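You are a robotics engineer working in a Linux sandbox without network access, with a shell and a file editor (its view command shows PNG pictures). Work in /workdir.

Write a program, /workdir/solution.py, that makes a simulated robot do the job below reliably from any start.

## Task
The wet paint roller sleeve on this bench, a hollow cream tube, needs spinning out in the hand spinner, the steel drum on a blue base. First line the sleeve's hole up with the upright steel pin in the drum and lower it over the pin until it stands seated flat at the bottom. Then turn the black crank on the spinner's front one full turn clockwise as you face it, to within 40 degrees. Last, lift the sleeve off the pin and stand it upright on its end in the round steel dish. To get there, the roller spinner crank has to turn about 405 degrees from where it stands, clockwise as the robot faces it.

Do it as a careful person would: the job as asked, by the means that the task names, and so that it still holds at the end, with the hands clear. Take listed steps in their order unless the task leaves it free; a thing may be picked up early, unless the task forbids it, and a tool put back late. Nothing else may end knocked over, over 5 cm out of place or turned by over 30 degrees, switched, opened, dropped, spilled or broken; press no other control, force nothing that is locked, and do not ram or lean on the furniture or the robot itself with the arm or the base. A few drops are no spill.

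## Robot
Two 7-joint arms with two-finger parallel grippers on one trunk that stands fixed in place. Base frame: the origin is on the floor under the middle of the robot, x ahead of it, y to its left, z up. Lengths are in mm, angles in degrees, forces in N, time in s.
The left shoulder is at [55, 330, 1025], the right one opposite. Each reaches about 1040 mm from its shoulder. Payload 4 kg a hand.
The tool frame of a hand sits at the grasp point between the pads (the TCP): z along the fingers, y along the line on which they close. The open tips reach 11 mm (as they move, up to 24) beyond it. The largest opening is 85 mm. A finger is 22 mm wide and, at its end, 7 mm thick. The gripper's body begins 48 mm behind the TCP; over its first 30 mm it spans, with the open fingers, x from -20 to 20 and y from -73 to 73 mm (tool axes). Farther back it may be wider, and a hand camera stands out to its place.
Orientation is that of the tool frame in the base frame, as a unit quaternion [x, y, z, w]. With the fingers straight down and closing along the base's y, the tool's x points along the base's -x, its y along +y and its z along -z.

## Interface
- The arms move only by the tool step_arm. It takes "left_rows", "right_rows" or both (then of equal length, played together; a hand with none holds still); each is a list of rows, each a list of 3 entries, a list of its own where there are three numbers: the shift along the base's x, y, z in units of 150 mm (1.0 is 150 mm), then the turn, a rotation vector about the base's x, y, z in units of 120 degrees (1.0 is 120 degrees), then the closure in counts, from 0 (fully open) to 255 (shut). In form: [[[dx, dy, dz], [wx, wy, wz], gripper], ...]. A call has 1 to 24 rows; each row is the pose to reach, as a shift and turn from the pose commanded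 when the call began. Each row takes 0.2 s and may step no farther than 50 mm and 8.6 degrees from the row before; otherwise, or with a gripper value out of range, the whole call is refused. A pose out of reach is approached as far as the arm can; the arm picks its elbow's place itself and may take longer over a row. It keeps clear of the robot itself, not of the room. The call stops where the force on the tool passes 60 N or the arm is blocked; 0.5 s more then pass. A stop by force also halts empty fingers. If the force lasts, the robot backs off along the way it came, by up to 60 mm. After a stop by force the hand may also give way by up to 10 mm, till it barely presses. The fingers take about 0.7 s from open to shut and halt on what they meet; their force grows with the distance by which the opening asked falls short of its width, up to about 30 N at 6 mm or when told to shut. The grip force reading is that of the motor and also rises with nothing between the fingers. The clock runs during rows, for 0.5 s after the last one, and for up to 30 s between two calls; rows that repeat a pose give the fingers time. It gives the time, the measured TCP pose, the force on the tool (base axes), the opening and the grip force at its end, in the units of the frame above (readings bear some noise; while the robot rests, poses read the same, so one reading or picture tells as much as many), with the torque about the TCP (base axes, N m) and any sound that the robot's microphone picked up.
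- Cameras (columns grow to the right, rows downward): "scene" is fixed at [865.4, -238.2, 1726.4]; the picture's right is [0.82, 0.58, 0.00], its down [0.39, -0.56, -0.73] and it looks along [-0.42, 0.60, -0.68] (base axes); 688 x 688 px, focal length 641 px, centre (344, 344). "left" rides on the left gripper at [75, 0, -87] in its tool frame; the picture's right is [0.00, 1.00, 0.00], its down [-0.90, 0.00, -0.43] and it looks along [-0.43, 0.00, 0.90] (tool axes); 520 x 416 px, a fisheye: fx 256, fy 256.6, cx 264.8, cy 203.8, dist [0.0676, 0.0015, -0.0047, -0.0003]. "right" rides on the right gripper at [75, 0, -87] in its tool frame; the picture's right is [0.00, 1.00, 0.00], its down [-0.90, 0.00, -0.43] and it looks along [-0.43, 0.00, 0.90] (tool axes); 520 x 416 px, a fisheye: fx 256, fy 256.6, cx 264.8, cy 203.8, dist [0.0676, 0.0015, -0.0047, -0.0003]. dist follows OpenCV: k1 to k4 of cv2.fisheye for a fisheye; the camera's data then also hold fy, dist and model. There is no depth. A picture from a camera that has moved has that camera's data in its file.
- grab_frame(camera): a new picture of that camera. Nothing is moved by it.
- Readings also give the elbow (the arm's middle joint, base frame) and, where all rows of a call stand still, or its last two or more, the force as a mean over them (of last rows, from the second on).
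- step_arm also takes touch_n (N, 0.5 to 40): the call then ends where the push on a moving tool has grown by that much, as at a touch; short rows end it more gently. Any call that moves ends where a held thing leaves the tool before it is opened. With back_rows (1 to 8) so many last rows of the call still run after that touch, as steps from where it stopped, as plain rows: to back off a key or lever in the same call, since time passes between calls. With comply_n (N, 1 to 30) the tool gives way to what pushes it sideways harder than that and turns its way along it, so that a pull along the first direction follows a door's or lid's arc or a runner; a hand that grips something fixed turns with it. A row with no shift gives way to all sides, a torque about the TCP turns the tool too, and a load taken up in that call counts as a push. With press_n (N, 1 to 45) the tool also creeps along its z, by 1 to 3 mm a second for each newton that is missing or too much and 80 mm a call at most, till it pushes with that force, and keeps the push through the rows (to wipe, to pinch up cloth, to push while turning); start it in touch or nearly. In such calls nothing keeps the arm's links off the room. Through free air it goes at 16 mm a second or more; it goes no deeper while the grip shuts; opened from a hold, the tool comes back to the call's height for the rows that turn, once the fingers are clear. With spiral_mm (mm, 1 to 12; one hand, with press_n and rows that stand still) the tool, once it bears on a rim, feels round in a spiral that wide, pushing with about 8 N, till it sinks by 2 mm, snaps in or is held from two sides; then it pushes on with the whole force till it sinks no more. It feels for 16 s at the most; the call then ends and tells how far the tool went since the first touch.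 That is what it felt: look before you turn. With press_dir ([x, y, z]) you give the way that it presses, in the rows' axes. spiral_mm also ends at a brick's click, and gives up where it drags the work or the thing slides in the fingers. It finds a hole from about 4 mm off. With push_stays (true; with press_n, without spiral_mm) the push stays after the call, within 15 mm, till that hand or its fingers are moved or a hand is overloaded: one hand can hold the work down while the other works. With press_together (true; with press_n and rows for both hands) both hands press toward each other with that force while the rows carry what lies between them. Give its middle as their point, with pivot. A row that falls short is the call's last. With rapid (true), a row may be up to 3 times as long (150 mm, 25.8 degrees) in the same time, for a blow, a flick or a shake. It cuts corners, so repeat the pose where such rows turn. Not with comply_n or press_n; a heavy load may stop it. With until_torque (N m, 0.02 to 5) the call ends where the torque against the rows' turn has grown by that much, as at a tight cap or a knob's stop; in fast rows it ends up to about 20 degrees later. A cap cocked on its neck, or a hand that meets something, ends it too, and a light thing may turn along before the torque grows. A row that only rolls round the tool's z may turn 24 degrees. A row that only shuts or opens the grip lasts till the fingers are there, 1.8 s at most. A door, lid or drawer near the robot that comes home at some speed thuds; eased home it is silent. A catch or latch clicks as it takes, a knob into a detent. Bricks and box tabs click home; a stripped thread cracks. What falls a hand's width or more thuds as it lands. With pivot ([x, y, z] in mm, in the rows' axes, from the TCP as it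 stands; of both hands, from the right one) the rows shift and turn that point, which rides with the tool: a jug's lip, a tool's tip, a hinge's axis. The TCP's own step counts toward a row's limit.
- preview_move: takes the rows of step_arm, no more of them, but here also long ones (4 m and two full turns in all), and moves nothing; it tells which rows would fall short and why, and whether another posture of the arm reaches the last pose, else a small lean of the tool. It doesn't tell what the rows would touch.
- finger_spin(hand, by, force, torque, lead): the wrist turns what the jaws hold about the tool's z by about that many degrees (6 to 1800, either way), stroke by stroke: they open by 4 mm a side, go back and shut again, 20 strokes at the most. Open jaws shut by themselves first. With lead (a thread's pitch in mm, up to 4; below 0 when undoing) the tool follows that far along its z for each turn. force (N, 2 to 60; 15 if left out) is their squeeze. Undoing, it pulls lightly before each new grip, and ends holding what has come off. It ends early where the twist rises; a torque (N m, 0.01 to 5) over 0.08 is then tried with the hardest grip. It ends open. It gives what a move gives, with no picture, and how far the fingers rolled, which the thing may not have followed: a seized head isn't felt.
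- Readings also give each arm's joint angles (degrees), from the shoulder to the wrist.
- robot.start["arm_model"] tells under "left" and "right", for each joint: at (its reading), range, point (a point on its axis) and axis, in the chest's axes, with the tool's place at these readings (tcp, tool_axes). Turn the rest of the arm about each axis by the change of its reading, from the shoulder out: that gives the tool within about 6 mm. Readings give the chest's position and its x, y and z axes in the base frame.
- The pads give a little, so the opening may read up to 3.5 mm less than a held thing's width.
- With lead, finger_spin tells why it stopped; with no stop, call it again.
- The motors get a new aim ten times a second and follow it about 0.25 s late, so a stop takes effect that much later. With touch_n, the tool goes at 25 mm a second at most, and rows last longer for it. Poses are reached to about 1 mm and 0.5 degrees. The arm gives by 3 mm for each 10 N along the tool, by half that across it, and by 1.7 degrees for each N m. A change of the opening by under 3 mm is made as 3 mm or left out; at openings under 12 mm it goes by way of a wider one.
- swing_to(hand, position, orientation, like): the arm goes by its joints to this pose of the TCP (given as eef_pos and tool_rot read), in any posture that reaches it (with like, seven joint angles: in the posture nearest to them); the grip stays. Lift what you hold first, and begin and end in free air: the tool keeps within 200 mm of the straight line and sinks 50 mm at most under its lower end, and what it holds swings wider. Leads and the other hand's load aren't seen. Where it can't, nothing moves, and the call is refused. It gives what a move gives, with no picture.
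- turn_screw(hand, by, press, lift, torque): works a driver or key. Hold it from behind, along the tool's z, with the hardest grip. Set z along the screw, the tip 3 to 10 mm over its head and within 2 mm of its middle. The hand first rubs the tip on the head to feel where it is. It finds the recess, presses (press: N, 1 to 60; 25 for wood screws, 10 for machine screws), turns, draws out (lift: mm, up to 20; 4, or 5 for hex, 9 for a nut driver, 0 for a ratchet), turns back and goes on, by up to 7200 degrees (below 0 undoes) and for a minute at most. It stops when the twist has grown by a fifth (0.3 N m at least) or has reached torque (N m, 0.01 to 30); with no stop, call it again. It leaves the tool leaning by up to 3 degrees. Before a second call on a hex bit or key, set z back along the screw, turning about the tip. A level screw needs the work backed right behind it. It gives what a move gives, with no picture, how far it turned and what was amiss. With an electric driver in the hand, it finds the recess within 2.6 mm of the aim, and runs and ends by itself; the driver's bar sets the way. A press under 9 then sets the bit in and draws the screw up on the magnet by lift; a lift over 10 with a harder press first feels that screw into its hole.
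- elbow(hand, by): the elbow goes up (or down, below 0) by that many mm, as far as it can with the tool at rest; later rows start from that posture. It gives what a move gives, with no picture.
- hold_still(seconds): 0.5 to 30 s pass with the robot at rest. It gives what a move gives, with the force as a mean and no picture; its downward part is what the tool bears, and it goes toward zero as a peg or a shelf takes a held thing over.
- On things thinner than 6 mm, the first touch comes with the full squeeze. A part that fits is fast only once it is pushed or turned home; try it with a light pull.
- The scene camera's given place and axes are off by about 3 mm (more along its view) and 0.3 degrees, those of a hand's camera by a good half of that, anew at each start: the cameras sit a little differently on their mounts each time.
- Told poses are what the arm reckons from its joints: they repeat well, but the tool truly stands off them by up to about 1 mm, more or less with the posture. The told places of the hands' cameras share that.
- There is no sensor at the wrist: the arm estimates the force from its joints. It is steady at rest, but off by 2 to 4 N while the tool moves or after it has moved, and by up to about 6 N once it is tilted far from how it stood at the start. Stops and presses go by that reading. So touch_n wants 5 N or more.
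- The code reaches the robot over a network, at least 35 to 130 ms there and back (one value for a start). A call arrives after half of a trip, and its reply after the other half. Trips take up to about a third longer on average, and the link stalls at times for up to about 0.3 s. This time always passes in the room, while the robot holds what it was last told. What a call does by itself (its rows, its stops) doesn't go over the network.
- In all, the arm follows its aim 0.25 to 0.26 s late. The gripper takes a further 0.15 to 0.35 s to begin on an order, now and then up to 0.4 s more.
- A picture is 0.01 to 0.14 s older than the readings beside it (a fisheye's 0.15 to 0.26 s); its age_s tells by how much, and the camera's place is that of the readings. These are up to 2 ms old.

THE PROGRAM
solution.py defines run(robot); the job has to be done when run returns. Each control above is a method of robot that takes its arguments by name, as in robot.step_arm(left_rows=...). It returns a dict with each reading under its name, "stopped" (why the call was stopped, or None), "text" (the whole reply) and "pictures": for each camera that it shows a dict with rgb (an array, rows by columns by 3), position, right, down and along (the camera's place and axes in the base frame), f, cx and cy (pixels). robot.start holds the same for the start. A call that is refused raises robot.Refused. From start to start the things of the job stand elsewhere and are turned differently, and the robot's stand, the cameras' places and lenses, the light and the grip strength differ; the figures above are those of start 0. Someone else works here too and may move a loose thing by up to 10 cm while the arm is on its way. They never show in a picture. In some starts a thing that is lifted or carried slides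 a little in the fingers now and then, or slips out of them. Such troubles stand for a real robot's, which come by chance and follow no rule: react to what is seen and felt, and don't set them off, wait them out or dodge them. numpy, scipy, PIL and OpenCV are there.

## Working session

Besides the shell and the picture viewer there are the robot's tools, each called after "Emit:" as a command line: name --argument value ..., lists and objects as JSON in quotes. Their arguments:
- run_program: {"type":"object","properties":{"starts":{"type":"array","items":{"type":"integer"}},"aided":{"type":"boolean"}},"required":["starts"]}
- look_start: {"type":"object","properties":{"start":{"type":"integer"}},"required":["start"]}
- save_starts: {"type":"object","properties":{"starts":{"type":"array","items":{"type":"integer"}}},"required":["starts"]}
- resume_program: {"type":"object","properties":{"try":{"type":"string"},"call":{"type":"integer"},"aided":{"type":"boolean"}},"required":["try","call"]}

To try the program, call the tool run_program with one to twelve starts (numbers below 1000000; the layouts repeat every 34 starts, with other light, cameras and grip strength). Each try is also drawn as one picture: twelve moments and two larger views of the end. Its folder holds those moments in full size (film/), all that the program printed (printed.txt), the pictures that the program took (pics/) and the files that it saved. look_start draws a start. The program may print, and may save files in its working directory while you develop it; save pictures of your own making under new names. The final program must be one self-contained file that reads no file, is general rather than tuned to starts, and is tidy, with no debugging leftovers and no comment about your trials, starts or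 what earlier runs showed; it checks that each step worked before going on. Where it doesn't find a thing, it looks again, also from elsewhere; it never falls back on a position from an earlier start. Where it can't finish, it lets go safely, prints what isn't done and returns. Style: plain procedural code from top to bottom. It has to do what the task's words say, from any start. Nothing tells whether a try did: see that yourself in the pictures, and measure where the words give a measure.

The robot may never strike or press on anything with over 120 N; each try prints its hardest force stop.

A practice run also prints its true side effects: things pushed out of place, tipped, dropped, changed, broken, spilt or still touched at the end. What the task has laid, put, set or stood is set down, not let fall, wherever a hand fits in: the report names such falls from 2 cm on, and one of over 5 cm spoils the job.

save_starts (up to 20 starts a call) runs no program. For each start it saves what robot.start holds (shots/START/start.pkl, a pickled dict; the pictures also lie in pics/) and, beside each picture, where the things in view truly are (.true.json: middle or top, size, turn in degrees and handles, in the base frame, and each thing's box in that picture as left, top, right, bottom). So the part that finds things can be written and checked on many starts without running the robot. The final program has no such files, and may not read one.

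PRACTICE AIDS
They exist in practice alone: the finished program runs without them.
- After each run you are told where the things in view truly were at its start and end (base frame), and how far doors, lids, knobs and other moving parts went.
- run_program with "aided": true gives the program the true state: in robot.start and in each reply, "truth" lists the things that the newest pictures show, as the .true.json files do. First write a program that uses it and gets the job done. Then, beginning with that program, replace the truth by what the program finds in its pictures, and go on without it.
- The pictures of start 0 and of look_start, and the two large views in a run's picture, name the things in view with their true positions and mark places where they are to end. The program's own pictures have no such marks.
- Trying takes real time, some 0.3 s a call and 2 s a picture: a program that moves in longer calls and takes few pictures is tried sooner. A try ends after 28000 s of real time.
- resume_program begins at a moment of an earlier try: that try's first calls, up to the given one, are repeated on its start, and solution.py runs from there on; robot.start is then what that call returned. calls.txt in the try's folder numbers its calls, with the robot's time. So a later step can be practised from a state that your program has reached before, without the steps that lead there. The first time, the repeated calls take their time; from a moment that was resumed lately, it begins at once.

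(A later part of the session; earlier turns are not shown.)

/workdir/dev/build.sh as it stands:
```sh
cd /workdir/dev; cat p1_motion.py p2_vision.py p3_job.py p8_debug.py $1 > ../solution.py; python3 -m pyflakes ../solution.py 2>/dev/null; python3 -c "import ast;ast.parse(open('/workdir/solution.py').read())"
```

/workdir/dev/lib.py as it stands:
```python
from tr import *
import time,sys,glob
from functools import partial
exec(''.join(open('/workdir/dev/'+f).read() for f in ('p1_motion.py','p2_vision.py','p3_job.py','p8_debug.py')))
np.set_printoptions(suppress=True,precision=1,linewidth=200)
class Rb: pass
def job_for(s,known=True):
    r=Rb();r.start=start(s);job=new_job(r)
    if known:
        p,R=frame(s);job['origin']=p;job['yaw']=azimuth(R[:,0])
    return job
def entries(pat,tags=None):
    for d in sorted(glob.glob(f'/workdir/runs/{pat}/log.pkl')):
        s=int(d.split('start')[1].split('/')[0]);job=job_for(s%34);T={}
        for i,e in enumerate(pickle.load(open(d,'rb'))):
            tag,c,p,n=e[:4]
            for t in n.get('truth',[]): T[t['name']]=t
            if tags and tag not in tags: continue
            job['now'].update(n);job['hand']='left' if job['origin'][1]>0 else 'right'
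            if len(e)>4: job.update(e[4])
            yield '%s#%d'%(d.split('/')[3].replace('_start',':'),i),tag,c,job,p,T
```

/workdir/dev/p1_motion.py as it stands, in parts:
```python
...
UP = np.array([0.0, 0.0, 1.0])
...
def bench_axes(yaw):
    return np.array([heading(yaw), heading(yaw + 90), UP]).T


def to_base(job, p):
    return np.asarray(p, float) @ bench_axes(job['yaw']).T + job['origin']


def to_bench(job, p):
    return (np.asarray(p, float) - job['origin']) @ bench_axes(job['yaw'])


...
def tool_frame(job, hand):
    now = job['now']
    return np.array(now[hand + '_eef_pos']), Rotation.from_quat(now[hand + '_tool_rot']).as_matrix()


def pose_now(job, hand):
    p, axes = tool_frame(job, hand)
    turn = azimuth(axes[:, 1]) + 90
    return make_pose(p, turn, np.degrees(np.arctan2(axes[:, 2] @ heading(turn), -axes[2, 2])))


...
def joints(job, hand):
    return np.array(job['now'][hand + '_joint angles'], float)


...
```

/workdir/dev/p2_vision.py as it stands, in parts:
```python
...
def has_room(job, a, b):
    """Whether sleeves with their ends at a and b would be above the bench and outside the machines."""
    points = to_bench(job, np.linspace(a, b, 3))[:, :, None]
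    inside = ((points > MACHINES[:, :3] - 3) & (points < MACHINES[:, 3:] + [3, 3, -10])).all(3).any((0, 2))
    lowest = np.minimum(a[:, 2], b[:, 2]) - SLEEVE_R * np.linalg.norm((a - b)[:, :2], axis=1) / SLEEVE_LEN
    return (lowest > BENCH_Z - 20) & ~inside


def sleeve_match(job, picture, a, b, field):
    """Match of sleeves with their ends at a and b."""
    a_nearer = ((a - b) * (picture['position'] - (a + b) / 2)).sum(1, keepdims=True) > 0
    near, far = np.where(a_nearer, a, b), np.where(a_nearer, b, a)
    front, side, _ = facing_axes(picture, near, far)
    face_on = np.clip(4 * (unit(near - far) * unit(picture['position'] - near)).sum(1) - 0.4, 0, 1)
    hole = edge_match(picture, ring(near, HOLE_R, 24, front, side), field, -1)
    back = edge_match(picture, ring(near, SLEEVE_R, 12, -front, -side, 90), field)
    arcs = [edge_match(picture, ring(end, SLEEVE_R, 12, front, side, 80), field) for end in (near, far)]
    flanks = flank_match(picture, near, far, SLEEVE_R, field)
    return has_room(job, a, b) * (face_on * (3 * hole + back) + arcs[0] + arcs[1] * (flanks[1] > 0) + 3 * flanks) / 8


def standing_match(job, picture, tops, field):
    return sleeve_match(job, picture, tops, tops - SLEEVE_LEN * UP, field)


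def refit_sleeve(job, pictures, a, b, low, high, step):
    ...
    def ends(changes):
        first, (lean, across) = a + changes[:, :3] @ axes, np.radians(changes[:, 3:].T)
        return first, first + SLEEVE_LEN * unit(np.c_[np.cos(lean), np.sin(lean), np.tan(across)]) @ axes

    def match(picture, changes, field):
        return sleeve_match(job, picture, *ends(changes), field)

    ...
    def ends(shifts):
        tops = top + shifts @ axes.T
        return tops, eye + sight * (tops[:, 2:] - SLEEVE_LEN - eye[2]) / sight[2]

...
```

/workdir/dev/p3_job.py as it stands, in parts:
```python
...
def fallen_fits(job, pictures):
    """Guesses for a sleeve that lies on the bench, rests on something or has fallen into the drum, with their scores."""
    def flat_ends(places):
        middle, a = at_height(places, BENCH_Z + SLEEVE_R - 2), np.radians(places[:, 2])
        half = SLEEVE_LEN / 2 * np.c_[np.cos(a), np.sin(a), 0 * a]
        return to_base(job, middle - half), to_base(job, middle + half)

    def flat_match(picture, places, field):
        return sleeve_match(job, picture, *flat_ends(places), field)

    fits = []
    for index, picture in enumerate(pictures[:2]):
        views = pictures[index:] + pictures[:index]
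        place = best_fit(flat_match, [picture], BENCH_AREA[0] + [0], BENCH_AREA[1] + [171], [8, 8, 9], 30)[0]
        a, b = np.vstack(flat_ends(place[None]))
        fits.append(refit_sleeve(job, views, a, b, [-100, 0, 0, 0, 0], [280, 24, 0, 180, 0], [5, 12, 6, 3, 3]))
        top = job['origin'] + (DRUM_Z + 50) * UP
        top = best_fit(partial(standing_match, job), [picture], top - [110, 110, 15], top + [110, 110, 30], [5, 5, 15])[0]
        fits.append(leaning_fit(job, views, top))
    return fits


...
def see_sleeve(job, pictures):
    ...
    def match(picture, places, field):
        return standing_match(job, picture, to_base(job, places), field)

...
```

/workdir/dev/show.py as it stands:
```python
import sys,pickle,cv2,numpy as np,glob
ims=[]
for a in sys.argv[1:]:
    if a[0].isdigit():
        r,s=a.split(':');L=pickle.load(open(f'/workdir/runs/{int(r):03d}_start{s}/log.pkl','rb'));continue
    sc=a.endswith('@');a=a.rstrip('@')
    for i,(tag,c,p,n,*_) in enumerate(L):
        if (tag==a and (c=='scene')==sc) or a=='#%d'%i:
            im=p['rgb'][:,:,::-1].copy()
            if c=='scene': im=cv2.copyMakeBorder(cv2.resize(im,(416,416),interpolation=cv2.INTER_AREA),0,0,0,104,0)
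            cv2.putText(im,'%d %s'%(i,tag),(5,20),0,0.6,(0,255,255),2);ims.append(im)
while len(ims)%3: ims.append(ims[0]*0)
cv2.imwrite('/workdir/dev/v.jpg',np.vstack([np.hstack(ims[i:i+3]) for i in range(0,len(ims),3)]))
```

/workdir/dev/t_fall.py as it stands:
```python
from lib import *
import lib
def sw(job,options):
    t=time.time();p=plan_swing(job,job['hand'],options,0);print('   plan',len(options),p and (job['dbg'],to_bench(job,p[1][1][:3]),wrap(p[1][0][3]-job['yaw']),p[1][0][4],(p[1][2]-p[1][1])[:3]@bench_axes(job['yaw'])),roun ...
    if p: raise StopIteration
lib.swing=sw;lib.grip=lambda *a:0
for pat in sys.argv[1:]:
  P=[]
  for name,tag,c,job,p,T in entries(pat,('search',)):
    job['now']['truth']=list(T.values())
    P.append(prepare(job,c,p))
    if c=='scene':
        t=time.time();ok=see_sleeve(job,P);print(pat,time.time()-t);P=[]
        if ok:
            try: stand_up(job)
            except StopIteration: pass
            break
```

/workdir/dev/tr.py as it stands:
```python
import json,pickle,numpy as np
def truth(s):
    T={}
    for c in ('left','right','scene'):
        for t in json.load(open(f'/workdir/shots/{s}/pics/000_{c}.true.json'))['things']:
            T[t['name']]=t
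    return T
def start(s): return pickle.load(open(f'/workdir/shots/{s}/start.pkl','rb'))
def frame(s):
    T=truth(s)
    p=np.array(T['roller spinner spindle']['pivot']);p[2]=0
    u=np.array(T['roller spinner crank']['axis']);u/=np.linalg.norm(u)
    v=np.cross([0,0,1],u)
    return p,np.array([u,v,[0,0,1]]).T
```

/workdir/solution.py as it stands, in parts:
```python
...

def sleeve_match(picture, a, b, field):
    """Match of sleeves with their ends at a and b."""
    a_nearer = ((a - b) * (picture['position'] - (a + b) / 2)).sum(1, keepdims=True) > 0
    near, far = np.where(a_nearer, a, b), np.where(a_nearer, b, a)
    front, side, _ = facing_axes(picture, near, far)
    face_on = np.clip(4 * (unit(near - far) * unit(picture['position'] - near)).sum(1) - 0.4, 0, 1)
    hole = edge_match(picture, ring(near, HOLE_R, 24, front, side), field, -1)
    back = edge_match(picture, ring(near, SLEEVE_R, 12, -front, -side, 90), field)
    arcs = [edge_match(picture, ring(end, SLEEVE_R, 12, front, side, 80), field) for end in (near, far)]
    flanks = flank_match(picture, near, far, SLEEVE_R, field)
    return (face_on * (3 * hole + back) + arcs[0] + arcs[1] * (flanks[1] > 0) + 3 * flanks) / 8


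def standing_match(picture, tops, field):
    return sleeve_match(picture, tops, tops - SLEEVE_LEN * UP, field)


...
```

```bash
cd /workdir/dev && python3 - <<'E'
s=open('p2_vision.py').read()
s=s.replace("def sleeve_match(job, picture","def sleeve_match(picture").replace("return has_room(job, a, b) * (face_on","return (face_on")
s=s.replace("def standing_match(job, picture","def standing_match(picture").replace("return sleeve_match(job, picture, tops","return sleeve_match(picture, tops")
s=s.replace("return sleeve_match(job, picture, *ends(changes), field)","return sleeve_match(picture, *ends(changes), field) * has_room(job, *ends(changes))")
open('p2_vision.py','w').write(s)
s=open('p3_job.py').read()
s=s.replace("partial(standing_match, job)","standing_match")
s=s.replace("return sleeve_match(job, picture, *flat_ends(places), field)","return sleeve_match(picture, *flat_ends(places), field) * has_room(job, *flat_ends(places))")
s=s.replace("""        return standing_match(job, picture, to_base(job, places), field)""","""        tops = to_base(job, places)
        return standing_match(picture, tops, field) * has_room(job, tops, tops)""")
open('p3_job.py','w').write(s)
E
python3 t_fall.py 014_start15 | head -4; sed -i 's/>= 4: raise SystemError(.enough.)/>= 5: raise SystemError("enough")/' p9_exp.py; sh build.sh p9_exp.py
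cat > o.sh <<'E'
r=$1; shift
for s in "$@"; do echo == $s; sed -n '/DROP/,$p' /workdir/runs/${r}_start$s/out.txt | grep -v -E " (top|brush|held|lineup) |^ |stop row.*force on the tool ch" | uniq -f1 -w 22 | awk '/swing/&&/ (41|35|48).0\)$/{next} {print}' | cut -c1-150 | head -${N:-45}; done
E
```

```text
48 brush [260.0 70.0 880.0 320.0 220.0 960.0]
48 sleeve [81.0 136.6 974.2] 19.9 (0.10 0.52 0.63 0.34 0.22 0.37 0.28) | true [81.3 135.9 974.0] 20
014_start15 7.754273176193237
   plan 98 ((np.float64(9.0), 15, 37, 1), array([  78.1,  115.7, 1034.4]), np.float64(-97.73179809456721), np.float64(25.05589404252889), array([  0.,   0., 105.])) 1.3
```

Emit:
run_program --starts '[10,9,15,16]' --aided true

```text
start 10: the program ran to its end; ended at 357 s after 197 calls; force stops 0; side effects: roller sleeve is still touched; roller sleeve was dropped, not set down; wet roller sleeve was let fall 27 cm into its place; picture: runs/015_start10/film.png
truly, at the start (base frame, mm): wet roller sleeve middle [552.0, -604.0, 970.0], turned -119.0 degrees; roller spinner spindle floor top [296.0, -663.0, 1002.0], turned -135.0 degrees; roller spinner crank middle [171.0, -572.0, 999.0], turned to -45.0 degrees (shut 0.0, open 360.0); steel parts dish middle [347.0, -403.0, 901.0], turned 109.0 degrees; roller spinner spindle middle [296.0, -663.0, 1039.0], turned to -180.0 degrees (shut 0.0, open 360.0); paint shaker door middle [631.0, -162.0, 1131.0], turned to 0.0 degrees (shut 0.0, open 110.0); paint shaker timer dial middle [480.0, -302.0, 1160.0], turned to 0.0 degrees (shut 0.0, open 240.0); barn red paint can middle [487.0, -175.0, 941.0], turned -135.0 degrees; paint shaker start button middle [504.0, -292.0, 1070.0], slid to -0.0 (shut 0.0, open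 4.0); sky blue paint can middle [578.0, -83.0, 941.0], turned -135.0 degrees; paint shaker stop button middle [469.0, -327.0, 1070.0], slid to -0.0 (shut 0.0, open 4.0)
truly, at the end (base frame, mm): wet roller sleeve middle [499.0, -555.0, 1250.0], turned 114.0 degrees; roller spinner spindle floor top [296.0, -663.0, 1002.0], turned -135.0 degrees; roller spinner crank middle [171.0, -572.0, 999.0], turned to -45.0 degrees (shut 0.0, open 360.0); steel parts dish middle [347.0, -403.0, 901.0], turned 109.0 degrees; paint shaker timer dial middle [480.0, -302.0, 1160.0], turned to 0.0 degrees (shut 0.0, open 240.0); roller spinner spindle middle [296.0, -663.0, 1039.0], turned to -180.0 degrees (shut 0.0, open 360.0); paint shaker stop button middle [469.0, -327.0, 1070.0], slid to -0.0 (shut 0.0, open 4.0); paint shaker start button middle [504.0, -292.0, 1070.0], slid to -0.0 (shut 0.0, open 4.0); paint shaker plug middle [751.0, -736.0, 1140.0], turned -135.0 degrees; paint shaker handle middle [732.0, -312.0, 1341.0], turned to 0.0 degrees (shut 0.0, open 1440.0); scrubbing brush middle [558.0, -724.0, 922.0], turned -136.0 degrees; paint shaker clamp plate middle [759.0, -285.0, 1177.0], slid to 0.0 (shut 0.0, open 50.0); paint shaker cord middle [759.0, -668.0, 948.0]; paint shaker cradle middle [759.0, -285.0, 1084.0], slid to -0.0 (shut -12.0, open 12.0); paint shaker door middle [631.0, -162.0, 1131.0], turned to 0.0 degrees (shut 0.0, open 110.0)
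truly, parts that move: roller spinner crank turns from 0 (shut) to 360 (open) degrees: -45 at the start, -45 to -45 on the way, -45 at the end; roller spinner spindle turns from 0 (shut) to 360 (open) degrees: -180 at the start, -180 to -180 on the way, -180 at the end; paint shaker door turns from 0 (shut) to 110 (open) degrees: 0 at the start, 0 to 0 on the way, 0 at the end; paint shaker timer dial turns from 0 (shut) to 240 (open) degrees: 0 at the start, 0 to 0 on the way, 0 at the end; paint shaker start button slides from 0 (shut) to 4 (open) mm: -0 at the start, -0 to -0 on the way, -0 at the end; paint shaker stop button slides from 0 (shut) to 4 (open) mm: -0 at the start, -0 to -0 on the way, -0 at the end; paint shaker cradle slides from -12 (shut) to 12 (open) mm: -0 at the start, -0 to -0 on the way, -0 at the end; paint shaker clamp plate slides from 0 (shut) to 50 (open) mm: 0 at the start, 0 to 0 on the way, 0 at the end
Not done: seating the sleeve on the pin, turning the crank, standing the sleeve in the dish. lost 4

start 9: the program ran to its end; ended at 325 s after 160 calls; force stops 0; side effects: roller sleeve is still touched; roller sleeve was dropped, not set down; wet roller sleeve was let fall 25 cm into its place; picture: runs/015_start9/film.png
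truly, at the start (base frame, mm): wet roller sleeve middle [586.0, -2.0, 970.0], turned 65.0 degrees; roller spinner spindle floor top [678.0, -260.0, 1002.0], turned -90.0 degrees; roller spinner crank middle [526.0, -284.0, 999.0], turned to -45.0 degrees (shut 0.0, open 360.0); steel parts dish middle [459.0, -76.0, 901.0], turned 91.0 degrees; paint shaker timer dial middle [553.0, 125.0, 1160.0], turned to 0.0 degrees (shut 0.0, open 240.0); paint shaker stop button middle [563.0, 100.0, 1070.0], slid to -0.0 (shut 0.0, open 4.0); paint shaker start button middle [563.0, 150.0, 1070.0], slid to -0.0 (shut 0.0, open 4.0); barn red paint can middle [468.0, 220.0, 941.0], turned -90.0 degrees; roller spinner spindle middle [678.0, -260.0, 1039.0], turned to -180.0 degrees (shut 0.0, open 360.0); paint shaker door middle [561.0, 332.0, 1131.0], turned to 0.0 degrees (shut 0.0, open 110.0)
truly, at the end (base frame, mm): wet roller sleeve middle [643.0, -44.0, 1015.0], turned -123.0 degrees; roller spinner spindle floor top [678.0, -260.0, 1002.0], turned -90.0 degrees; roller spinner crank middle [526.0, -284.0, 999.0], turned to -45.0 degrees (shut 0.0, open 360.0); steel parts dish middle [459.0, -76.0, 901.0], turned 91.0 degrees; paint shaker stop button middle [563.0, 100.0, 1070.0], slid to -0.0 (shut 0.0, open 4.0); paint shaker timer dial middle [553.0, 125.0, 1160.0], turned to 0.0 degrees (shut 0.0, open 240.0); roller spinner spindle middle [678.0, -260.0, 1039.0], turned to -180.0 degrees (shut 0.0, open 360.0); paint shaker door middle [561.0, 332.0, 1131.0], turned to 0.0 degrees (shut 0.0, open 110.0); barn red paint can middle [468.0, 220.0, 941.0], turned -90.0 degrees; scrubbing brush middle [894.0, -117.0, 922.0], turned -90.0 degrees; sky blue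 paint can middle [468.0, 350.0, 941.0], turned -90.0 degrees; paint shaker cradle middle [738.0, 335.0, 1084.0], slid to -0.0 (shut -12.0, open 12.0); paint shaker cord middle [1009.0, 64.0, 948.0]
truly, parts that move: roller spinner crank turns from 0 (shut) to 360 (open) degrees: -45 at the start, -45 to -45 on the way, -45 at the end; paint shaker timer dial turns from 0 (shut) to 240 (open) degrees: 0 at the start, 0 to 0 on the way, 0 at the end; paint shaker stop button slides from 0 (shut) to 4 (open) mm: -0 at the start, -0 to -0 on the way, -0 at the end; paint shaker start button slides from 0 (shut) to 4 (open) mm: -0 at the start, -0 to -0 on the way, -0 at the end; roller spinner spindle turns from 0 (shut) to 360 (open) degrees: -180 at the start, -180 to -180 on the way, -180 at the end; paint shaker door turns from 0 (shut) to 110 (open) degrees: 0 at the start, 0 to 0 on the way, 0 at the end; paint shaker cradle slides from -12 (shut) to 12 (open) mm: -0 at the start, -0 to -0 on the way, -0 at the end; paint shaker handle turns from 0 (shut) to 1440 (open) degrees: 0 at the start, 0 to 0 on the way, 0 at the end
 lost 3

start 15: the program ran to its end; ended at 313 s after 189 calls; force stops 0; side effects: roller sleeve was dropped, not set down; wet roller sleeve was let fall 15 cm into its place; picture: runs/015_start15/film.png
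truly, at the start (base frame, mm): wet roller sleeve middle [50.0, 822.0, 970.0], turned -3.0 degrees; roller spinner spindle floor top [210.0, 728.0, 1002.0], turned 0.0 degrees; roller spinner crank middle [234.0, 576.0, 999.0], turned to -45.0 degrees (shut 0.0, open 360.0); steel parts dish middle [7.0, 588.0, 901.0], turned 0.0 degrees; roller spinner spindle middle [210.0, 728.0, 1039.0], turned to -180.0 degrees (shut 0.0, open 360.0); paint shaker timer dial middle [-175.0, 603.0, 1160.0], turned to 0.0 degrees (shut 0.0, open 240.0); paint shaker start button middle [-200.0, 613.0, 1070.0], slid to -0.0 (shut 0.0, open 4.0)
truly, at the end (base frame, mm): wet roller sleeve middle [-36.0, 867.0, 965.0], turned -179.0 degrees; roller spinner spindle floor top [210.0, 728.0, 1002.0], turned 0.0 degrees; roller spinner crank middle [234.0, 576.0, 999.0], turned to -45.0 degrees (shut 0.0, open 360.0); steel parts dish middle [7.0, 588.0, 901.0], turned 0.0 degrees; paint shaker timer dial middle [-175.0, 603.0, 1160.0], turned to 0.0 degrees (shut 0.0, open 240.0); roller spinner spindle middle [210.0, 728.0, 1039.0], turned to -180.0 degrees (shut 0.0, open 360.0); paint shaker start button middle [-200.0, 613.0, 1070.0], slid to -0.0 (shut 0.0, open 4.0); paint shaker plug middle [-60.0, 1101.0, 1140.0], turned 0.0 degrees; paint shaker door middle [-382.0, 611.0, 1131.0], turned to 0.0 degrees (shut 0.0, open 110.0); scrubbing brush middle [67.0, 1018.0, 922.0], turned 0.0 degrees; paint shaker cradle middle [-385.0, 788.0, 1084.0], slid to -0.0 (shut -12.0, open 12.0); barn red paint can middle [-270.0, 518.0, 941.0], turned 0.0 degrees
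truly, parts that move: roller spinner crank turns from 0 (shut) to 360 (open) degrees: -45 at the start, -45 to -45 on the way, -45 at the end; roller spinner spindle turns from 0 (shut) to 360 (open) degrees: -180 at the start, -180 to -180 on the way, -180 at the end; paint shaker timer dial turns from 0 (shut) to 240 (open) degrees: 0 at the start, 0 to 0 on the way, 0 at the end; paint shaker start button slides from 0 (shut) to 4 (open) mm: -0 at the start, -0 to -0 on the way, -0 at the end; paint shaker stop button slides from 0 (shut) to 4 (open) mm: -0 at the start, -0 to -0 on the way, -0 at the end; paint shaker cradle slides from -12 (shut) to 12 (open) mm: -0 at the start, -0 to -0 on the way, -0 at the end; paint shaker door turns from 0 (shut) to 110 (open) degrees: 0 at the start, 0 to 0 on the way, 0 at the end
Not done: seating the sleeve on the pin, turning the crank, standing the sleeve in the dish. lost 7

start 16: the program ran to its end; ended at 516 s after 237 calls; force stops 0; side effects: roller sleeve was dropped, not set down; picture: runs/015_start16/film.png
truly, at the start (base frame, mm): wet roller sleeve middle [123.0, 873.0, 970.0], turned -180.0 degrees; roller spinner spindle floor top [410.0, 728.0, 1002.0], turned 0.0 degrees; roller spinner crank middle [434.0, 576.0, 999.0], turned to -45.0 degrees (shut 0.0, open 360.0); steel parts dish middle [196.0, 552.0, 901.0], turned 140.0 degrees; paint shaker timer dial middle [25.0, 603.0, 1160.0], turned to 0.0 degrees (shut 0.0, open 240.0); paint shaker stop button middle [50.0, 613.0, 1070.0], slid to -0.0 (shut 0.0, open 4.0); roller spinner spindle middle [410.0, 728.0, 1039.0], turned to -180.0 degrees (shut 0.0, open 360.0)
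truly, at the end (base frame, mm): wet roller sleeve middle [181.0, 889.0, 970.0], turned 67.0 degrees; roller spinner spindle floor top [410.0, 728.0, 1002.0], turned 0.0 degrees; roller spinner crank middle [434.0, 576.0, 998.0], turned to -43.7 degrees (shut 0.0, open 360.0); steel parts dish middle [196.0, 552.0, 901.0], turned 140.0 degrees; paint shaker plug middle [140.0, 1101.0, 1140.0], turned 0.0 degrees; paint shaker cord middle [86.0, 1059.0, 948.0]; scrubbing brush middle [280.0, 1053.0, 922.0], turned -1.0 degrees; roller spinner spindle middle [410.0, 728.0, 1039.0], turned to -174.8 degrees (shut 0.0, open 360.0); paint shaker timer dial middle [25.0, 603.0, 1160.0], turned to 0.0 degrees (shut 0.0, open 240.0); paint shaker handle middle [-147.0, 788.0, 1341.0], turned to 0.0 degrees (shut 0.0, open 1440.0)
truly, parts that move: roller spinner crank turns from 0 (shut) to 360 (open) degrees: -45 at the start, -45 to -43.7 on the way, -43.7 at the end; paint shaker timer dial turns from 0 (shut) to 240 (open) degrees: 0 at the start, 0 to 0 on the way, 0 at the end; paint shaker stop button slides from 0 (shut) to 4 (open) mm: -0 at the start, -0 to -0 on the way, -0 at the end; roller spinner spindle turns from 0 (shut) to 360 (open) degrees: -180 at the start, -180 to -174.8 on the way, -174.8 at the end; paint shaker handle turns from 0 (shut) to 1440 (open) degrees: 0 at the start, 0 to 0 on the way, 0 at the end; paint shaker door turns from 0 (shut) to 110 (open) degrees: 0 at the start, 0 to 0 on the way, 0 at the end; paint shaker start button slides from 0 (shut) to 4 (open) mm: -0 at the start, -0 to -0 on the way, -0 at the end; paint shaker cradle slides from -12 (shut) to 12 (open) mm: -0 at the start, -0 to -0 on the way, -0 at the end
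Not done: seating the sleeve on the pin, turning the crank, standing the sleeve in the dish. lost 5
```

```bash
cd /workdir/dev && sh o.sh 015 10 9 15 16
```

```text
== 10
40 DROP 12 20 [52.6 86.2 1148.5]
41 LOST | true [130.3 236.7 907.0] 90
44 sleeve [132.0 235.6 906.6] 89.2 (0.07 0.26 0.21 0.29 0.18 0.57 0.17) | true [130.3 236.7 907.0] 90
44 swing ((8.6 10 33 1) 46.4 15.8)
60 refit 0.67 [-0.3 0.9 1.0 -0.3 1.6 -2.5] 70.1
70 blind [131.1 236.0 1008.2] 89.7 | true [131.7 236.7 1009.0] 90
70 carry ((65.2 0 174) 165.0 -73.9)
83 blind [90.4 225.0 1014.4] 0.18 | true [91.5 225.7 1016.0] 180
86 lowered 879.1 F [0.9 0.9 1.9] | true [91.5 225.7 970.0] 179
113 DROP 9 16 [39.4 102.0 1148.4]
114 LOST | true [70.8 237.5 962.0] 134
117 sleeve [-117.3 -46.9 891.2] 89.0 (0.09 0.27 0.27 0.22 0.23 0.36 0.17) | true [70.8 237.5 962.0] 134
129 sleeve [-93.3 -67.1 964.2] 51.8 (0.05 0.27 0.24 0.32 0.20 0.34 0.14) | true [70.8 237.5 962.0] 134
144 sleeve [-118.1 39.2 894.5] 87.0 (0.04 0.36 0.35 0.38 0.21 0.38 0.15) | true [70.8 237.5 962.0] 134
159 sleeve [71.4 236.6 961.0] 46.6 (0.05 0.27 0.25 0.60 0.12 0.34 0.12) | true [70.8 237.5 962.0] 134
159 swing ((12.0 15 15 2) 90.8 29.1)
181 refit 0.59 [-1.0 -0.4 1.5 -0.1 0.0 0.4] 68.6
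191 blind [73.2 236.0 1064.9] 46.0 | true [73.0 236.8 1063.0] 136
191 carry ((7.3 23 96) 0.00 74.5)
198 blind [90.4 225.0 1013.9] 8.5 | true [92.9 225.7 1012.0] 179
201 lowered 883.0 F [-0.4 1.0 -0.3] | true [92.9 227.1 970.0] 179
204 swing ((6.3 34 21 2) 6.5 59.8)
213 refit 0.79 [1.1 -1.1 -1.3 0.9 -2.6 -3.3] 48.0
224 blind [93.2 225.7 1074.5] 0.47 | true [92.9 227.1 1076.0] 179
224 carry ((0.90 26 72) 0.00 59.8)
227 blind [89.7 225.0 1015.0] 0.40 | true [90.1 225.7 1016.0] 179
230 lowered 879.6 F [0.2 0.0 1.4] | true [90.8 226.4 970.0] 179
255 DROP 9 20 [41.0 215.8 1072.7]
256 LOST | true [51.2 226.0 970.0] 180
258 sleeve [52.5 224.0 969.8] 0.00 (0.06 0.79 0.75) | true [51.9 225.3 970.0] 180
278 DROP 7 12 [7.6 53.4 1146.4]
279 LOST | true [69.6 223.4 907.0] 90
281 sleeve [71.0 222.1 905.3] 88.9 (0.07 0.27 0.22 0.65 0.15 0.65 0.17) | true [69.6 223.4 907.0] 90
281 swing ((11.3 9 30 2) 68.6 1.1)
299 refit 0.63 [-0.9 0.3 2.3 -1.3 1.2 0.8] 70.1
308 blind [70.2 221.9 1007.5] 90.7 | true [70.3 224.1 1008.0] 90
308 carry None
308 swing None
314 blind [69.8 221.7 1057.9] 90.7 | true [70.3 224.1 1058.0] 90
314 carry None
314 swing None
320 blind [69.8 221.7 1107.7] 90.7 | true [70.3 224.1 1108.0] 90
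320 carry None
320 swing None
325 blind [69.9 222.0 1158.1] 90.7 | true [70.3 224.1 1158.0] 90
== 9
42 DROP 1 18 [-82.4 184.2 1039.7]
43 LOST | true [-134.2 124.9 928.0] 77
46 sleeve [227.1 -25.8 919.8] 87.8 (0.10 0.39 0.35 0.40 0.15 0.31 0.17) | true [-134.2 124.9 928.0] 77
60 sleeve [-132.2 124.1 928.3] 77.6 (0.07 0.44 0.41 0.53 0.13 0.28 0.17) | true [-134.2 124.9 928.0] 77
60 swing ((48.4 0 30 2) 50.8 -12.7)
78 refit 0.57 [-1.7 -0.1 -2.4 -1.4 0.4 0.2] 40.5
88 blind [-126.4 117.3 1033.4] 103.0 | true [-128.1 116.0 1022.0] 89
88 carry None
88 swing None
96 blind [-127.0 116.8 1082.4] 102.9 | true [-129.1 115.0 1071.0] 89
96 carry ((26.4 3 446) 15.0 90.5)
104 blind [-49.8 225.7 1013.5] 11.7 | true [-38.4 229.0 1014.0] 168
108 lowered 885.1 F [3.0 1.7 3.6] | true [-39.3 228.0 974.0] 168
111 swing ((1.9 36 36 2) 29.1 60.0)
119 refit 0.46 [25.8 6.0 2.1 29.2 7.9 -1.6] 48.0
130 blind [-22.1 231.5 1074.5] 1.3 | true [-19.4 233.2 1071.0] 180
130 carry ((0.10 47 110) 30.0 59.0)
133 blind [-49.8 225.2 1014.8] 0.32 | true [-47.3 226.9 1012.0] 178
136 lowered 884.0 F [1.4 0.7 1.5] | true [-47.3 226.9 971.0] 178
160 DROP 6 15 [-36.6 170.2 1147.4]
161 LOST | true [86.6 230.4 907.0] 90
164 sleeve [87.9 229.2 909.6] 89.9 (0.11 0.40 0.37 0.61 0.30 0.61 0.36) | true [86.6 230.4 907.0] 90
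164 swing None
175 swing ((32.7 18 18 1) 34.3 45.0)
182 rolling [0.2 0.5 -2.4 -360.0 0.4] [-35.0 -23.3 0.0 0.0 0.0] [1.0 0.3 4.8]
189 sleeve [71.4 219.8 908.6] 89.7 (0.07 0.37 0.38 0.59 0.24 0.59 0.21) | true [70.7 220.2 907.0] 90
189 swing None
200 swing ((29.2 20 20 2) 34.7 45.0)
208 rolling [0.7 0.0 -2.6 -360.2 0.3] [-44.7 -30.3 0.0 0.0 0.0] [1.2 1.1 1.4]
216 sleeve [40.6 191.9 907.7] 89.9 (0.08 0.33 0.30 0.53 0.16 0.53 0.21) | true [40.1 191.9 907.0] 90
216 swing ((11.2 12 19 2) 153.8 -14.9)
235 refit 0.61 [0.1 0.0 0.2 0.1 -0.1 -0.1] 70.0
245 blind [39.8 191.8 1011.2] 89.8 | true [39.1 191.8 1010.0] 90
245 carry ((13.9 8 482) 30.0 75.0)
254 blind [-49.8 224.8 1014.7] 0.27 | true [-48.3 225.9 1015.0] 0
258 lowered 880.0 F [2.0 1.3 2.8] | true [-48.3 225.9 970.0] 1
282 DROP 3 15 [-48.3 226.1 1120.2]
283 LOST | true [68.2 269.2 907.0] 90
286 sleeve [69.3 266.9 909.8] 89.7 (0.09 0.40 0.38 0.52 0.22 0.51 0.16) | true [68.2 269.2 907.0] 90
286 swing ((12.6 15 31 2) 16.7 44.7)
304 refit 0.58 [-0.4 2.3 -2.8 -0.3 2.0 -2.5] 28.1
315 blind [68.8 269.2 1012.4] 89.7 | true [70.2 269.2 1012.0] 90
315 carry ((35.9 2 272) -120.0 -45.3)
CRASH Traceback (most recent call last):
Refused: row 1 steps farther than a row can; nothing moved
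== 15
46 DROP 5 14 [80.5 137.0 1148.0]
46 LOST | true [79.4 143.9 971.0] 32
49 sleeve [78.6 145.5 970.5] 31.7 (0.10 0.36 0.63 0.32 0.20 0.30 0.28) | true [79.4 143.9 971.0] 32
49 swing ((15.8 9 37 1) -131.2 15.6)
66 refit 0.64 [-0.2 0.2 -1.1 0.4 0.7 -1.3] 26.3
75 blind [89.2 136.2 1069.9] 31.1 | true [78.5 132.9 1064.0] 21
75 carry ((3.0 20 63) 30.0 44.7)
84 blind [160.0 230.2 1013.2] 11.4 | true [171.9 230.5 1013.0] 10
87 lowered 885.2 F [3.7 -0.1 1.0] | true [170.9 231.5 973.0] 9
91 swing ((4.5 27 27 2) 92.8 59.9)
100 refit 0.39 [3.9 16.0 10.7 -1.2 25.7 7.5] 48.0
102 sleeve [185.5 232.0 968.7] 0.00 (0.03 0.75 0.71) | true [184.9 230.6 970.0] 0
124 DROP 1 20 [188.4 187.6 1025.2]
125 LOST | true [196.1 202.6 970.0] 1
127 sleeve [198.0 202.4 967.5] 0.00 (0.08 0.67 0.63) | true [198.1 201.6 970.0] 0
143 LOST | true [197.0 214.6 971.0] 2
146 sleeve [196.5 217.4 969.9] 0.00 (0.09 0.64 0.61) | true [197.0 216.6 970.0] 0
166 LOST | true [198.0 223.6 970.0] 0
169 sleeve [197.6 224.8 968.0] 0.00 (0.10 0.66 0.63) | true [198.0 223.6 970.0] 0
187 LOST | true [201.9 228.7 970.0] 0
190 sleeve [201.4 229.8 970.7] 0.00 (0.09 0.63 0.61) | true [201.9 228.7 970.0] 0
205 LOST | true [200.9 237.7 970.0] 0
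208 sleeve [201.1 238.1 968.0] 0.00 (0.08 0.64 0.62) | true [200.9 237.7 970.0] 0
226 DROP 4 16 [75.2 169.2 1091.5]
227 LOST | true [137.8 246.3 965.0] 42
230 sleeve [-257.7 -97.1 942.4] 88.4 (0.07 0.30 0.29 0.28 0.25 0.33 0.26) | true [137.8 246.3 965.0] 42
242 sleeve [117.4 41.8 892.7] 88.0 (0.07 0.43 0.39 0.48 0.23 0.36 0.21) | true [137.8 246.3 965.0] 42
242 swing None
259 sleeve [336.1 413.9 958.1] 18.0 (0.05 0.36 0.39 0.38 0.19 0.37 0.22) | true [137.8 246.3 965.0] 42
270 sleeve [325.4 408.2 1006.9] 8.9 (0.03 0.50 0.54 0.51 0.21 0.31 0.23) | true [137.8 246.3 965.0] 42
270 swing None
286 sleeve [328.0 409.5 981.9] 16.5 (0.05 0.36 0.39 0.38 0.15 0.37 0.22) | true [137.8 246.3 965.0] 42
298 sleeve [326.5 408.4 1011.7] 15.0 (0.04 0.50 0.54 0.51 0.18 0.37 0.24) | true [137.8 246.3 965.0] 42
298 swing None
Not done: seating the sleeve on the pin, turning the crank, standing the sleeve in the dish.
== 16
62 DROP 7 17 [14.4 143.1 1161.6]
64 LOST | true [137.8 155.3 907.0] 90
66 sleeve [136.0 155.0 911.0] 89.1 (0.03 0.21 0.25 0.55 0.16 0.55 0.25) | true [137.8 155.3 907.0] 90
66 swing ((7.4 16 33 1) -0.85 0.93)
81 refit 0.58 [0.3 2.5 -2.7 -1.1 2.5 -1.7] 40.0
90 blind [139.0 155.4 1013.2] 89.0 | true [137.8 155.3 1011.0] 90
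90 carry ((5.6 20 108) 0.00 89.9)
97 blind [159.8 230.3 1015.3] 0.86 | true [162.5 230.4 1014.0] 1
100 lowered 881.6 F [-0.4 -0.1 2.9] | true [162.5 230.4 970.0] 0
103 REFUSED it found no way there; nothing moved
128 DROP 12 17 [32.4 46.0 1148.5]
130 LOST | true [-177.0 86.3 959.0] 129
133 sleeve [118.4 34.8 897.0] 85.2 (0.04 0.19 0.31 0.35 0.19 0.34 0.29) | true [-184.1 107.3 938.0] 111
146 sleeve [-113.1 -57.5 937.9] 89.4 (0.03 0.20 0.21 0.20 0.12 0.29 0.25) | true [-184.1 107.3 938.0] 111
161 sleeve [-184.9 107.7 940.3] 68.7 (0.04 0.25 0.36 0.50 0.17 0.27 0.24) | true [-184.1 107.3 938.0] 111
161 swing ((3.4 17 38 1) 70.8 -8.7)
178 refit 0.65 [-0.9 0.5 -3.0 0.0 0.2 -0.4] 49.3
190 blind [-184.8 108.6 1043.8] 69.0 | true [-185.1 106.3 1041.0] 113
190 carry None
190 swing None
196 blind [-184.9 109.1 1094.0] 69.2 | true [-185.1 107.3 1091.0] 113
196 carry ((16.3 5 341) 30.0 60.7)
201 blind [20.3 224.4 1014.6] 0.29 | true [27.5 228.0 1007.0] 168
204 lowered 890.9 F [0.0 -0.9 2.7] | true [27.5 228.0 974.0] 169
205 lowered 890.8 F [0.1 -1.1 2.6] | true [27.5 229.0 973.0] 169
206 lowered 890.8 F [-0.1 -1.3 2.4] | true [27.5 229.0 973.0] 169
232 DROP 11 14 [0.5 0.1 1147.7]
233 LOST | true [27.1 51.0 1090.0] 172
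236 sleeve [24.7 50.6 1094.2] 8.8 (0.03 0.41 0.45 0.28 0.67 0.37 0.49) | true [27.1 51.0 1090.0] 172
236 swing ((5.0 31 37 1) 21.9 36.4)
252 refit 0.72 [-0.2 -0.2 -0.6 3.0 1.2 -0.5] 26.0
264 carry ((0.50 40 3) 30.0 44.8)
273 lowered 879.6 F [0.1 -0.5 2.3] | true [159.5 230.4 970.0] 179
292 DROP 13 17 [160.2 227.6 1101.2]
294 LOST | true [281.4 256.8 909.0] 90
296 sleeve [278.3 255.3 917.3] 89.0 (0.04 0.18 0.22 0.52 0.20 0.52 0.24) | true [281.4 256.8 909.0] 90
296 swing ((19.0 14 27 1) -165.1 -46.0)
316 refit 0.58 [-1.6 2.8 -8.4 -2.3 2.8 -10.7] 28.1
326 blind [277.2 269.4 1021.2] 90.0 | true [277.4 269.8 992.0] 63
326 carry None
326 swing ((40.1 45 10 2) 30.0 44.0)
326 REFUSED it found no way there; nothing moved
326 swing ((31.1 36 16 2) 15.0 44.0)
349 blind [90.3 225.8 1012.7] 11.8 | true [118.5 233.3 1013.0] 27
352 lowered 884.0 F [0.3 -0.2 2.1] | true [118.5 231.3 972.0] 27
```

```bash
cd /workdir/dev && sed -n '/^125 LOST/,/^227 /p' ../runs/015_start15/out.txt | grep -v brush | cut -c1-130 | head -24; python3 - <<'E'
from lib import *
for name,tag,c,job,p,T in entries('015_start15'):
    if 125<job['now']['t']<170 and c!='scene': print(name,tag,job['now']['t'],to_bench(job,tool_frame(job,c)[0]),pose_now(job,c)[3:]-[job['yaw'],0],job['now'][c+'_gripper_width'],joints(job,c))
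E
```

```text
125 LOST | true [196.1 202.6 970.0] 1
127 sleeve [198.0 202.4 967.5] 0.00 (0.08 0.67 0.63) | true [198.1 201.6 970.0] 0
127 swing ((0.60 45 45 1) 75.0 41.0)
132 top [197.9 202.5 1058.9] 0.66 | true [-0.9 -0.2 -1.1]
137 top [197.9 202.3 1059.8] 0.63 | true [-0.6 -0.1 -0.2]
141 stop row 2 (left hand): the held thing left the tool;  w 45.9 11.2
142 stop row 4 (left hand): the held thing left the tool;  w 44.0 0.10
143 held [13.3 5.3 -45.7] 0.15 [5.0 -12.8 -7.4 0.8] 0.15 w 44.0 0.10
143 LOST | true [197.0 214.6 971.0] 2
146 sleeve [196.5 217.4 969.9] 0.00 (0.09 0.64 0.61) | true [197.0 216.6 970.0] 0
146 swing ((1.7 45 39 1) 75.0 41.0)
151 top [196.8 217.3 1059.4] 0.65 | true [-0.6 -0.2 -0.6]
156 top [196.9 217.3 1059.8] 0.63 | true [-0.7 -0.1 -0.2]
162 stop row 3 (left hand): the held thing left the tool;  w 47.7 2.2
163 held [4.0 0.8 -22.7] 0.64 [4.2 1.9 -26.0 0.7] 0.72 w 40.7 16.0
166 held [4.8 0.4 -43.3] 0.18 [49.6 -12.2 31.8 0.8] 0.23 w 43.3 0.10
166 LOST | true [198.0 223.6 970.0] 0
169 sleeve [197.6 224.8 968.0] 0.00 (0.10 0.66 0.63) | true [198.0 223.6 970.0] 0
169 swing ((0.50 45 45 1) 75.0 41.0)
174 top [197.8 224.5 1059.1] 0.65 | true [-0.9 -0.2 -0.9]
179 top [198.0 224.6 1059.9] 0.62 | true [-1.0 0.0 -0.1]
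185 held [-0.2 -0.2 -6.2] 0.60 [1.8 -0.6 -6.2 0.8] 0.74 w 45.9 22.1
186 stop row 1 (left hand): the held thing left the tool;  w 43.7 0.00
187 held [7.7 -2.0 -45.7] 0.21 [47.2 15.6 -66.0 0.8] 0.22 w 43.7 0.10
015:15#21 search 127.4 [ 187.9  187.4 1182.6] [67.8 40.9] 75.5 [-74.3  31.2  -1.3  53.1  41.4  90.5 -81.8]
015:15#23 see_top 132.4 [ 197.8  202.1 1118.2] [75. 41.] 75.5 [-75.5  36.1  -0.6  56.3  41.4  87.9 -91.3]
015:15#24 see_top 137.4 [ 197.9  202.6 1033.7] [75. 41.] 75.5 [ -74.7   38.1    1.1   68.2   41.6   77.  -100.1]
015:15#25 still_held 143.4 [ 197.3  201.9 1111.8] [75. 41.] 44.0 [-74.2  36.    2.1  57.5  39.8  86.5 -91.2]
015:15#26 search 145.9 [ 197.3  201.8 1111.8] [75. 41.] 74.7 [-74.2  36.    2.1  57.5  39.8  86.5 -91.2]
015:15#28 see_top 150.7 [ 197.3  217.2 1120. ] [75. 41.] 74.7 [-77.9  35.5  -2.4  57.1  42.4  87.3 -90.7]
015:15#29 see_top 155.9 [ 197.   217.5 1033.7] [75. 41.] 74.7 [-77.   37.6  -0.5  69.2  42.7  76.2 -99.7]
015:15#30 still_held 163.2 [ 196.2  218.2 1075.8] [74.8 40.8] 40.7 [-77.7  35.8  -1.7  64.5  42.5  81.  -95.6]
015:15#31 still_held 166.5 [ 197.1  217.3 1138. ] [74.8 40.8] 43.3 [-77.2  35.1  -0.7  54.3  41.2  88.9 -88.1]
015:15#32 search 169.3 [ 197.1  217.3 1138.1] [74.8 40.8] 75.1 [-77.2  35.1  -0.7  54.3  41.2  88.9 -88.1]
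```

```bash
cd /workdir/dev && python3 show.py 15:15 '#23' '#22' '#30' 11:11 '#4' '#5' '#7'
```

```text
(no output)
```

View /workdir/dev/v.jpg

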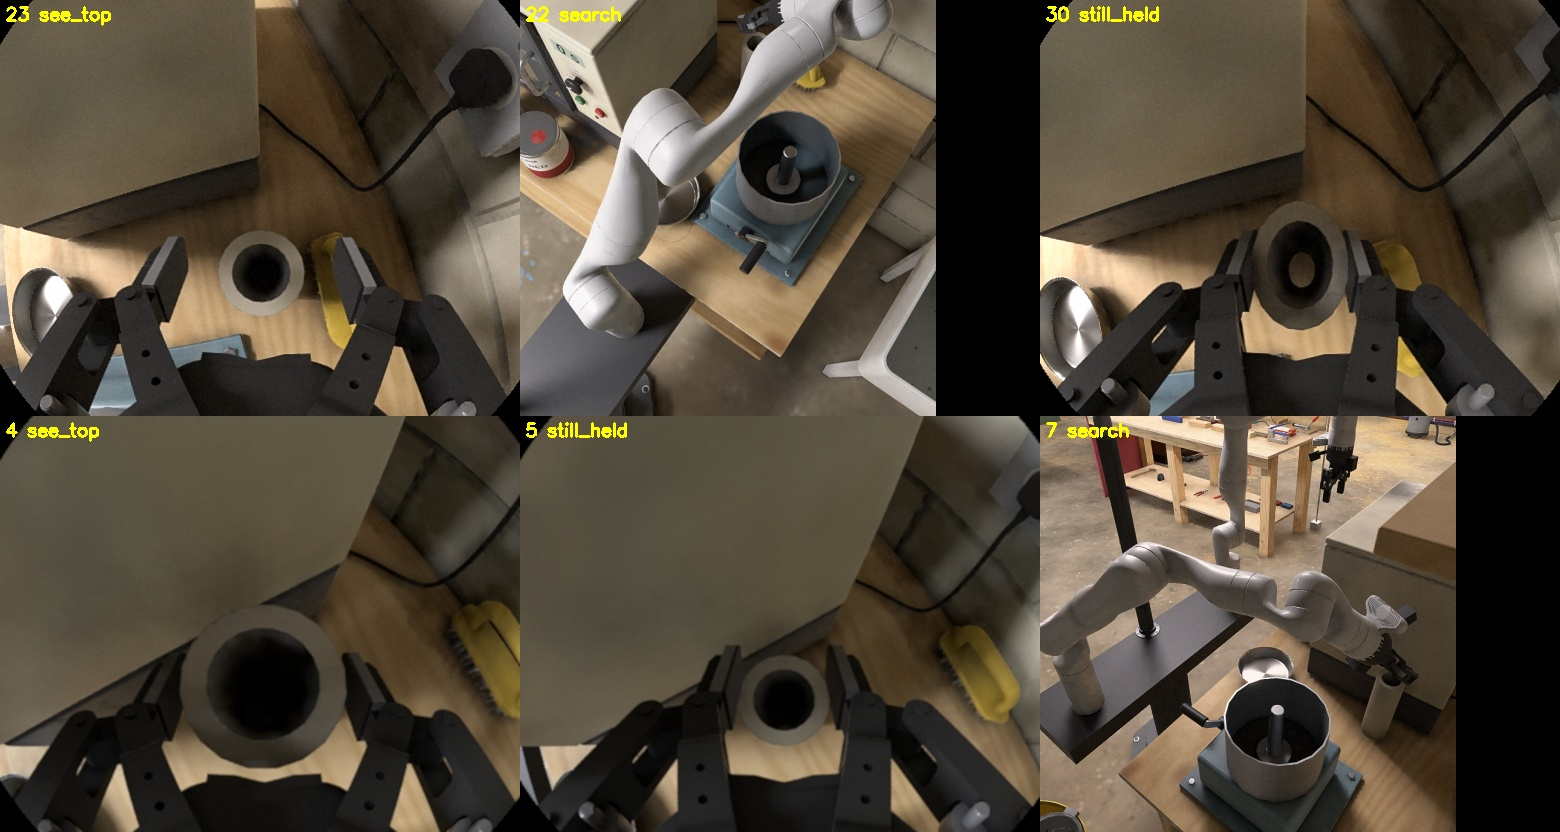

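```bash
cd /workdir/dev && cat > t_grip.py <<'E'
from lib import *
rows=[]
for pat in sys.argv[1:]:
  prev=None
  for name,tag,c,job,p,T in entries(pat):
    if c=='scene': continue
    S=T.get('wet roller sleeve')
    if tag=='still_held' and prev and prev[0]=='see_top':
        pose=pose_now(job,c);n=job['now']
        rows.append(((prev[1]-pose[3])%180,name,prev[2],round(pose[4]),n[c+'_gripper_width'],n[c+'_gripper_force'],round(S['centre'][2]+90-pose[2]),prev[3]))
    if S: prev=(tag,S['yaw'],S['tilt'],((np.array(S['centre'])+90*UP-tool_frame(job,c)[0])@bench_axes(pose_now(job,c)[3])).round(1))
for r in sorted(rows,key=lambda r:r[0]): print('%.0f'%r[0],*r[1:])
E
python3 t_grip.py '011*' '014*' '015*'
```

```text
0 011:16#5 0 48 46.0 6.6 23 [-0.5 -0.4 25.4]
0 015:16#7 0 48 46.0 6.5 23 [-0.2 -0.4 26.4]
12 015:9#22 180 41 45.6 6.2 24 [ 0.4  0.8 25.2]
18 015:15#19 0 41 44.8 6.1 24 [-1.   0.9 23.8]
19 015:15#25 0 41 44.0 0.1 -51 [-0.9 -0.5 26.3]
20 015:15#30 0 41 40.7 16.0 1 [-0.9 -0.2 26.3]
21 011:12#15 0 41 44.3 5.1 23 [ 0.9  1.1 22.5]
21 015:15#42 0 41 43.3 0.0 -49 [-0.7 -0.9 25.4]
22 015:15#36 0 41 45.9 22.1 -5 [-1.4 -0.8 25.6]
23 015:15#47 0 41 44.4 4.8 24 [-0.6  0.4 25.4]
27 011:3#5 0 41 45.3 5.1 24 [-0.4 -1.5 25.4]
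28 011:16#17 0 41 45.6 4.5 24 [-0.3  0.7 23. ]
37 014:12#25 180 41 45.4 7.3 23 [-1.1 -0.  24.9]
42 011:5#14 0 41 44.9 8.0 19 [-0.6 -1.6 22.8]
52 014:12#53 180 41 45.4 6.9 22 [ 0.3  0.9 25.2]
52 015:16#17 0 41 46.0 6.7 22 [ 0.2  0.3 25.5]
59 011:11#24 0 41 46.0 5.1 24 [-0.3  0.4 22.7]
60 011:5#5 0 42 44.9 6.7 24 [ 0.1 -0.1 25.2]
63 011:6#14 0 41 44.7 5.6 23 [-0.9 -0.2 23.4]
67 015:16#60 0 41 45.2 4.4 22 [-0.  -0.4 25.5]
68 015:10#15 180 41 45.2 4.7 24 [ 0.4  0.1 24.5]
68 015:9#36 0 41 45.6 3.6 24 [-0.8  0.4 24.4]
71 015:10#41 180 41 45.2 4.6 25 [ 1.1 -1.1 24.9]
78 011:17#21 0 41 45.1 6.5 24 [-0.3 -0.7 24. ]
80 011:15#14 0 41 45.1 6.9 20 [ 1.1 -0.3 24.2]
82 014:12#39 0 41 45.4 7.9 22 [ 0.2  1.  26.1]
91 014:10#5 0 41 46.0 7.2 24 [-0.1  1.5 25.4]
91 015:10#5 0 41 46.0 6.5 23 [ 0.1  0.5 24.7]
91 011:10#5 0 41 46.0 6.2 24 [ 0.8  1.3 25. ]
93 015:10#35 180 41 46.0 6.7 24 [ 1.4 -0.1 25.6]
94 011:13#14 0 41 45.6 7.6 23 [-0.6 -0.3 25.6]
102 014:15#5 0 41 44.8 7.5 24 [ 0.2 -0.4 25.3]
102 011:15#5 0 41 44.8 7.2 23 [ 0.6 -0.7 25.1]
103 015:15#5 0 41 44.8 7.0 24 [-1.5 -0.3 25.1]
104 011:9#14 0 41 46.0 5.4 25 [-0.8  0.4 22.7]
106 011:12#5 0 41 44.6 6.1 23 [-0.1  0.7 25.1]
106 014:12#5 0 41 44.6 6.1 23 [-0.3  0.3 25.4]
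113 011:11#15 0 48 45.2 4.1 23 [-1.   0.2 25.3]
114 014:12#11 0 41 44.6 4.7 24 [ 0.2  1.4 24.9]
120 015:16#42 180 41 45.6 5.8 24 [ 1.  -0.5 25.2]
127 011:13#5 0 48 45.6 5.9 24 [ 0.1 -0.5 24.9]
129 011:7#5 0 41 45.5 6.9 24 [-0.8  0.1 24.7]
129 011:11#10 0 48 43.2 0.1 -55 [-0.1  1.1 25.3]
134 011:11#5 0 48 43.2 0.0 -54 [-0.8 -0.1 24.5]
139 011:17#11 0 41 45.1 7.5 23 [ 0.9  0.4 24.2]
147 011:3#15 0 41 45.3 6.1 17 [-0.9 -1.6 24.6]
156 011:9#5 0 41 45.2 4.6 24 [ 0.3 -0.7 26. ]
156 014:9#5 0 41 45.2 4.5 25 [ 0.3  1.1 25.9]
156 015:9#5 0 41 45.2 4.2 24 [ 0.1  1.4 24.9]
158 015:16#32 180 41 44.8 4.6 23 [-0.5 -0.7 25.5]
162 011:6#5 0 41 45.2 5.3 23 [-0.5 -1.1 25.2]
171 011:10#19 0 41 46.0 6.3 23 [-0.5  0.9 22.7]
175 011:17#5 0 41 45.6 7.7 23 [-0.5  0.4 25.6]
```

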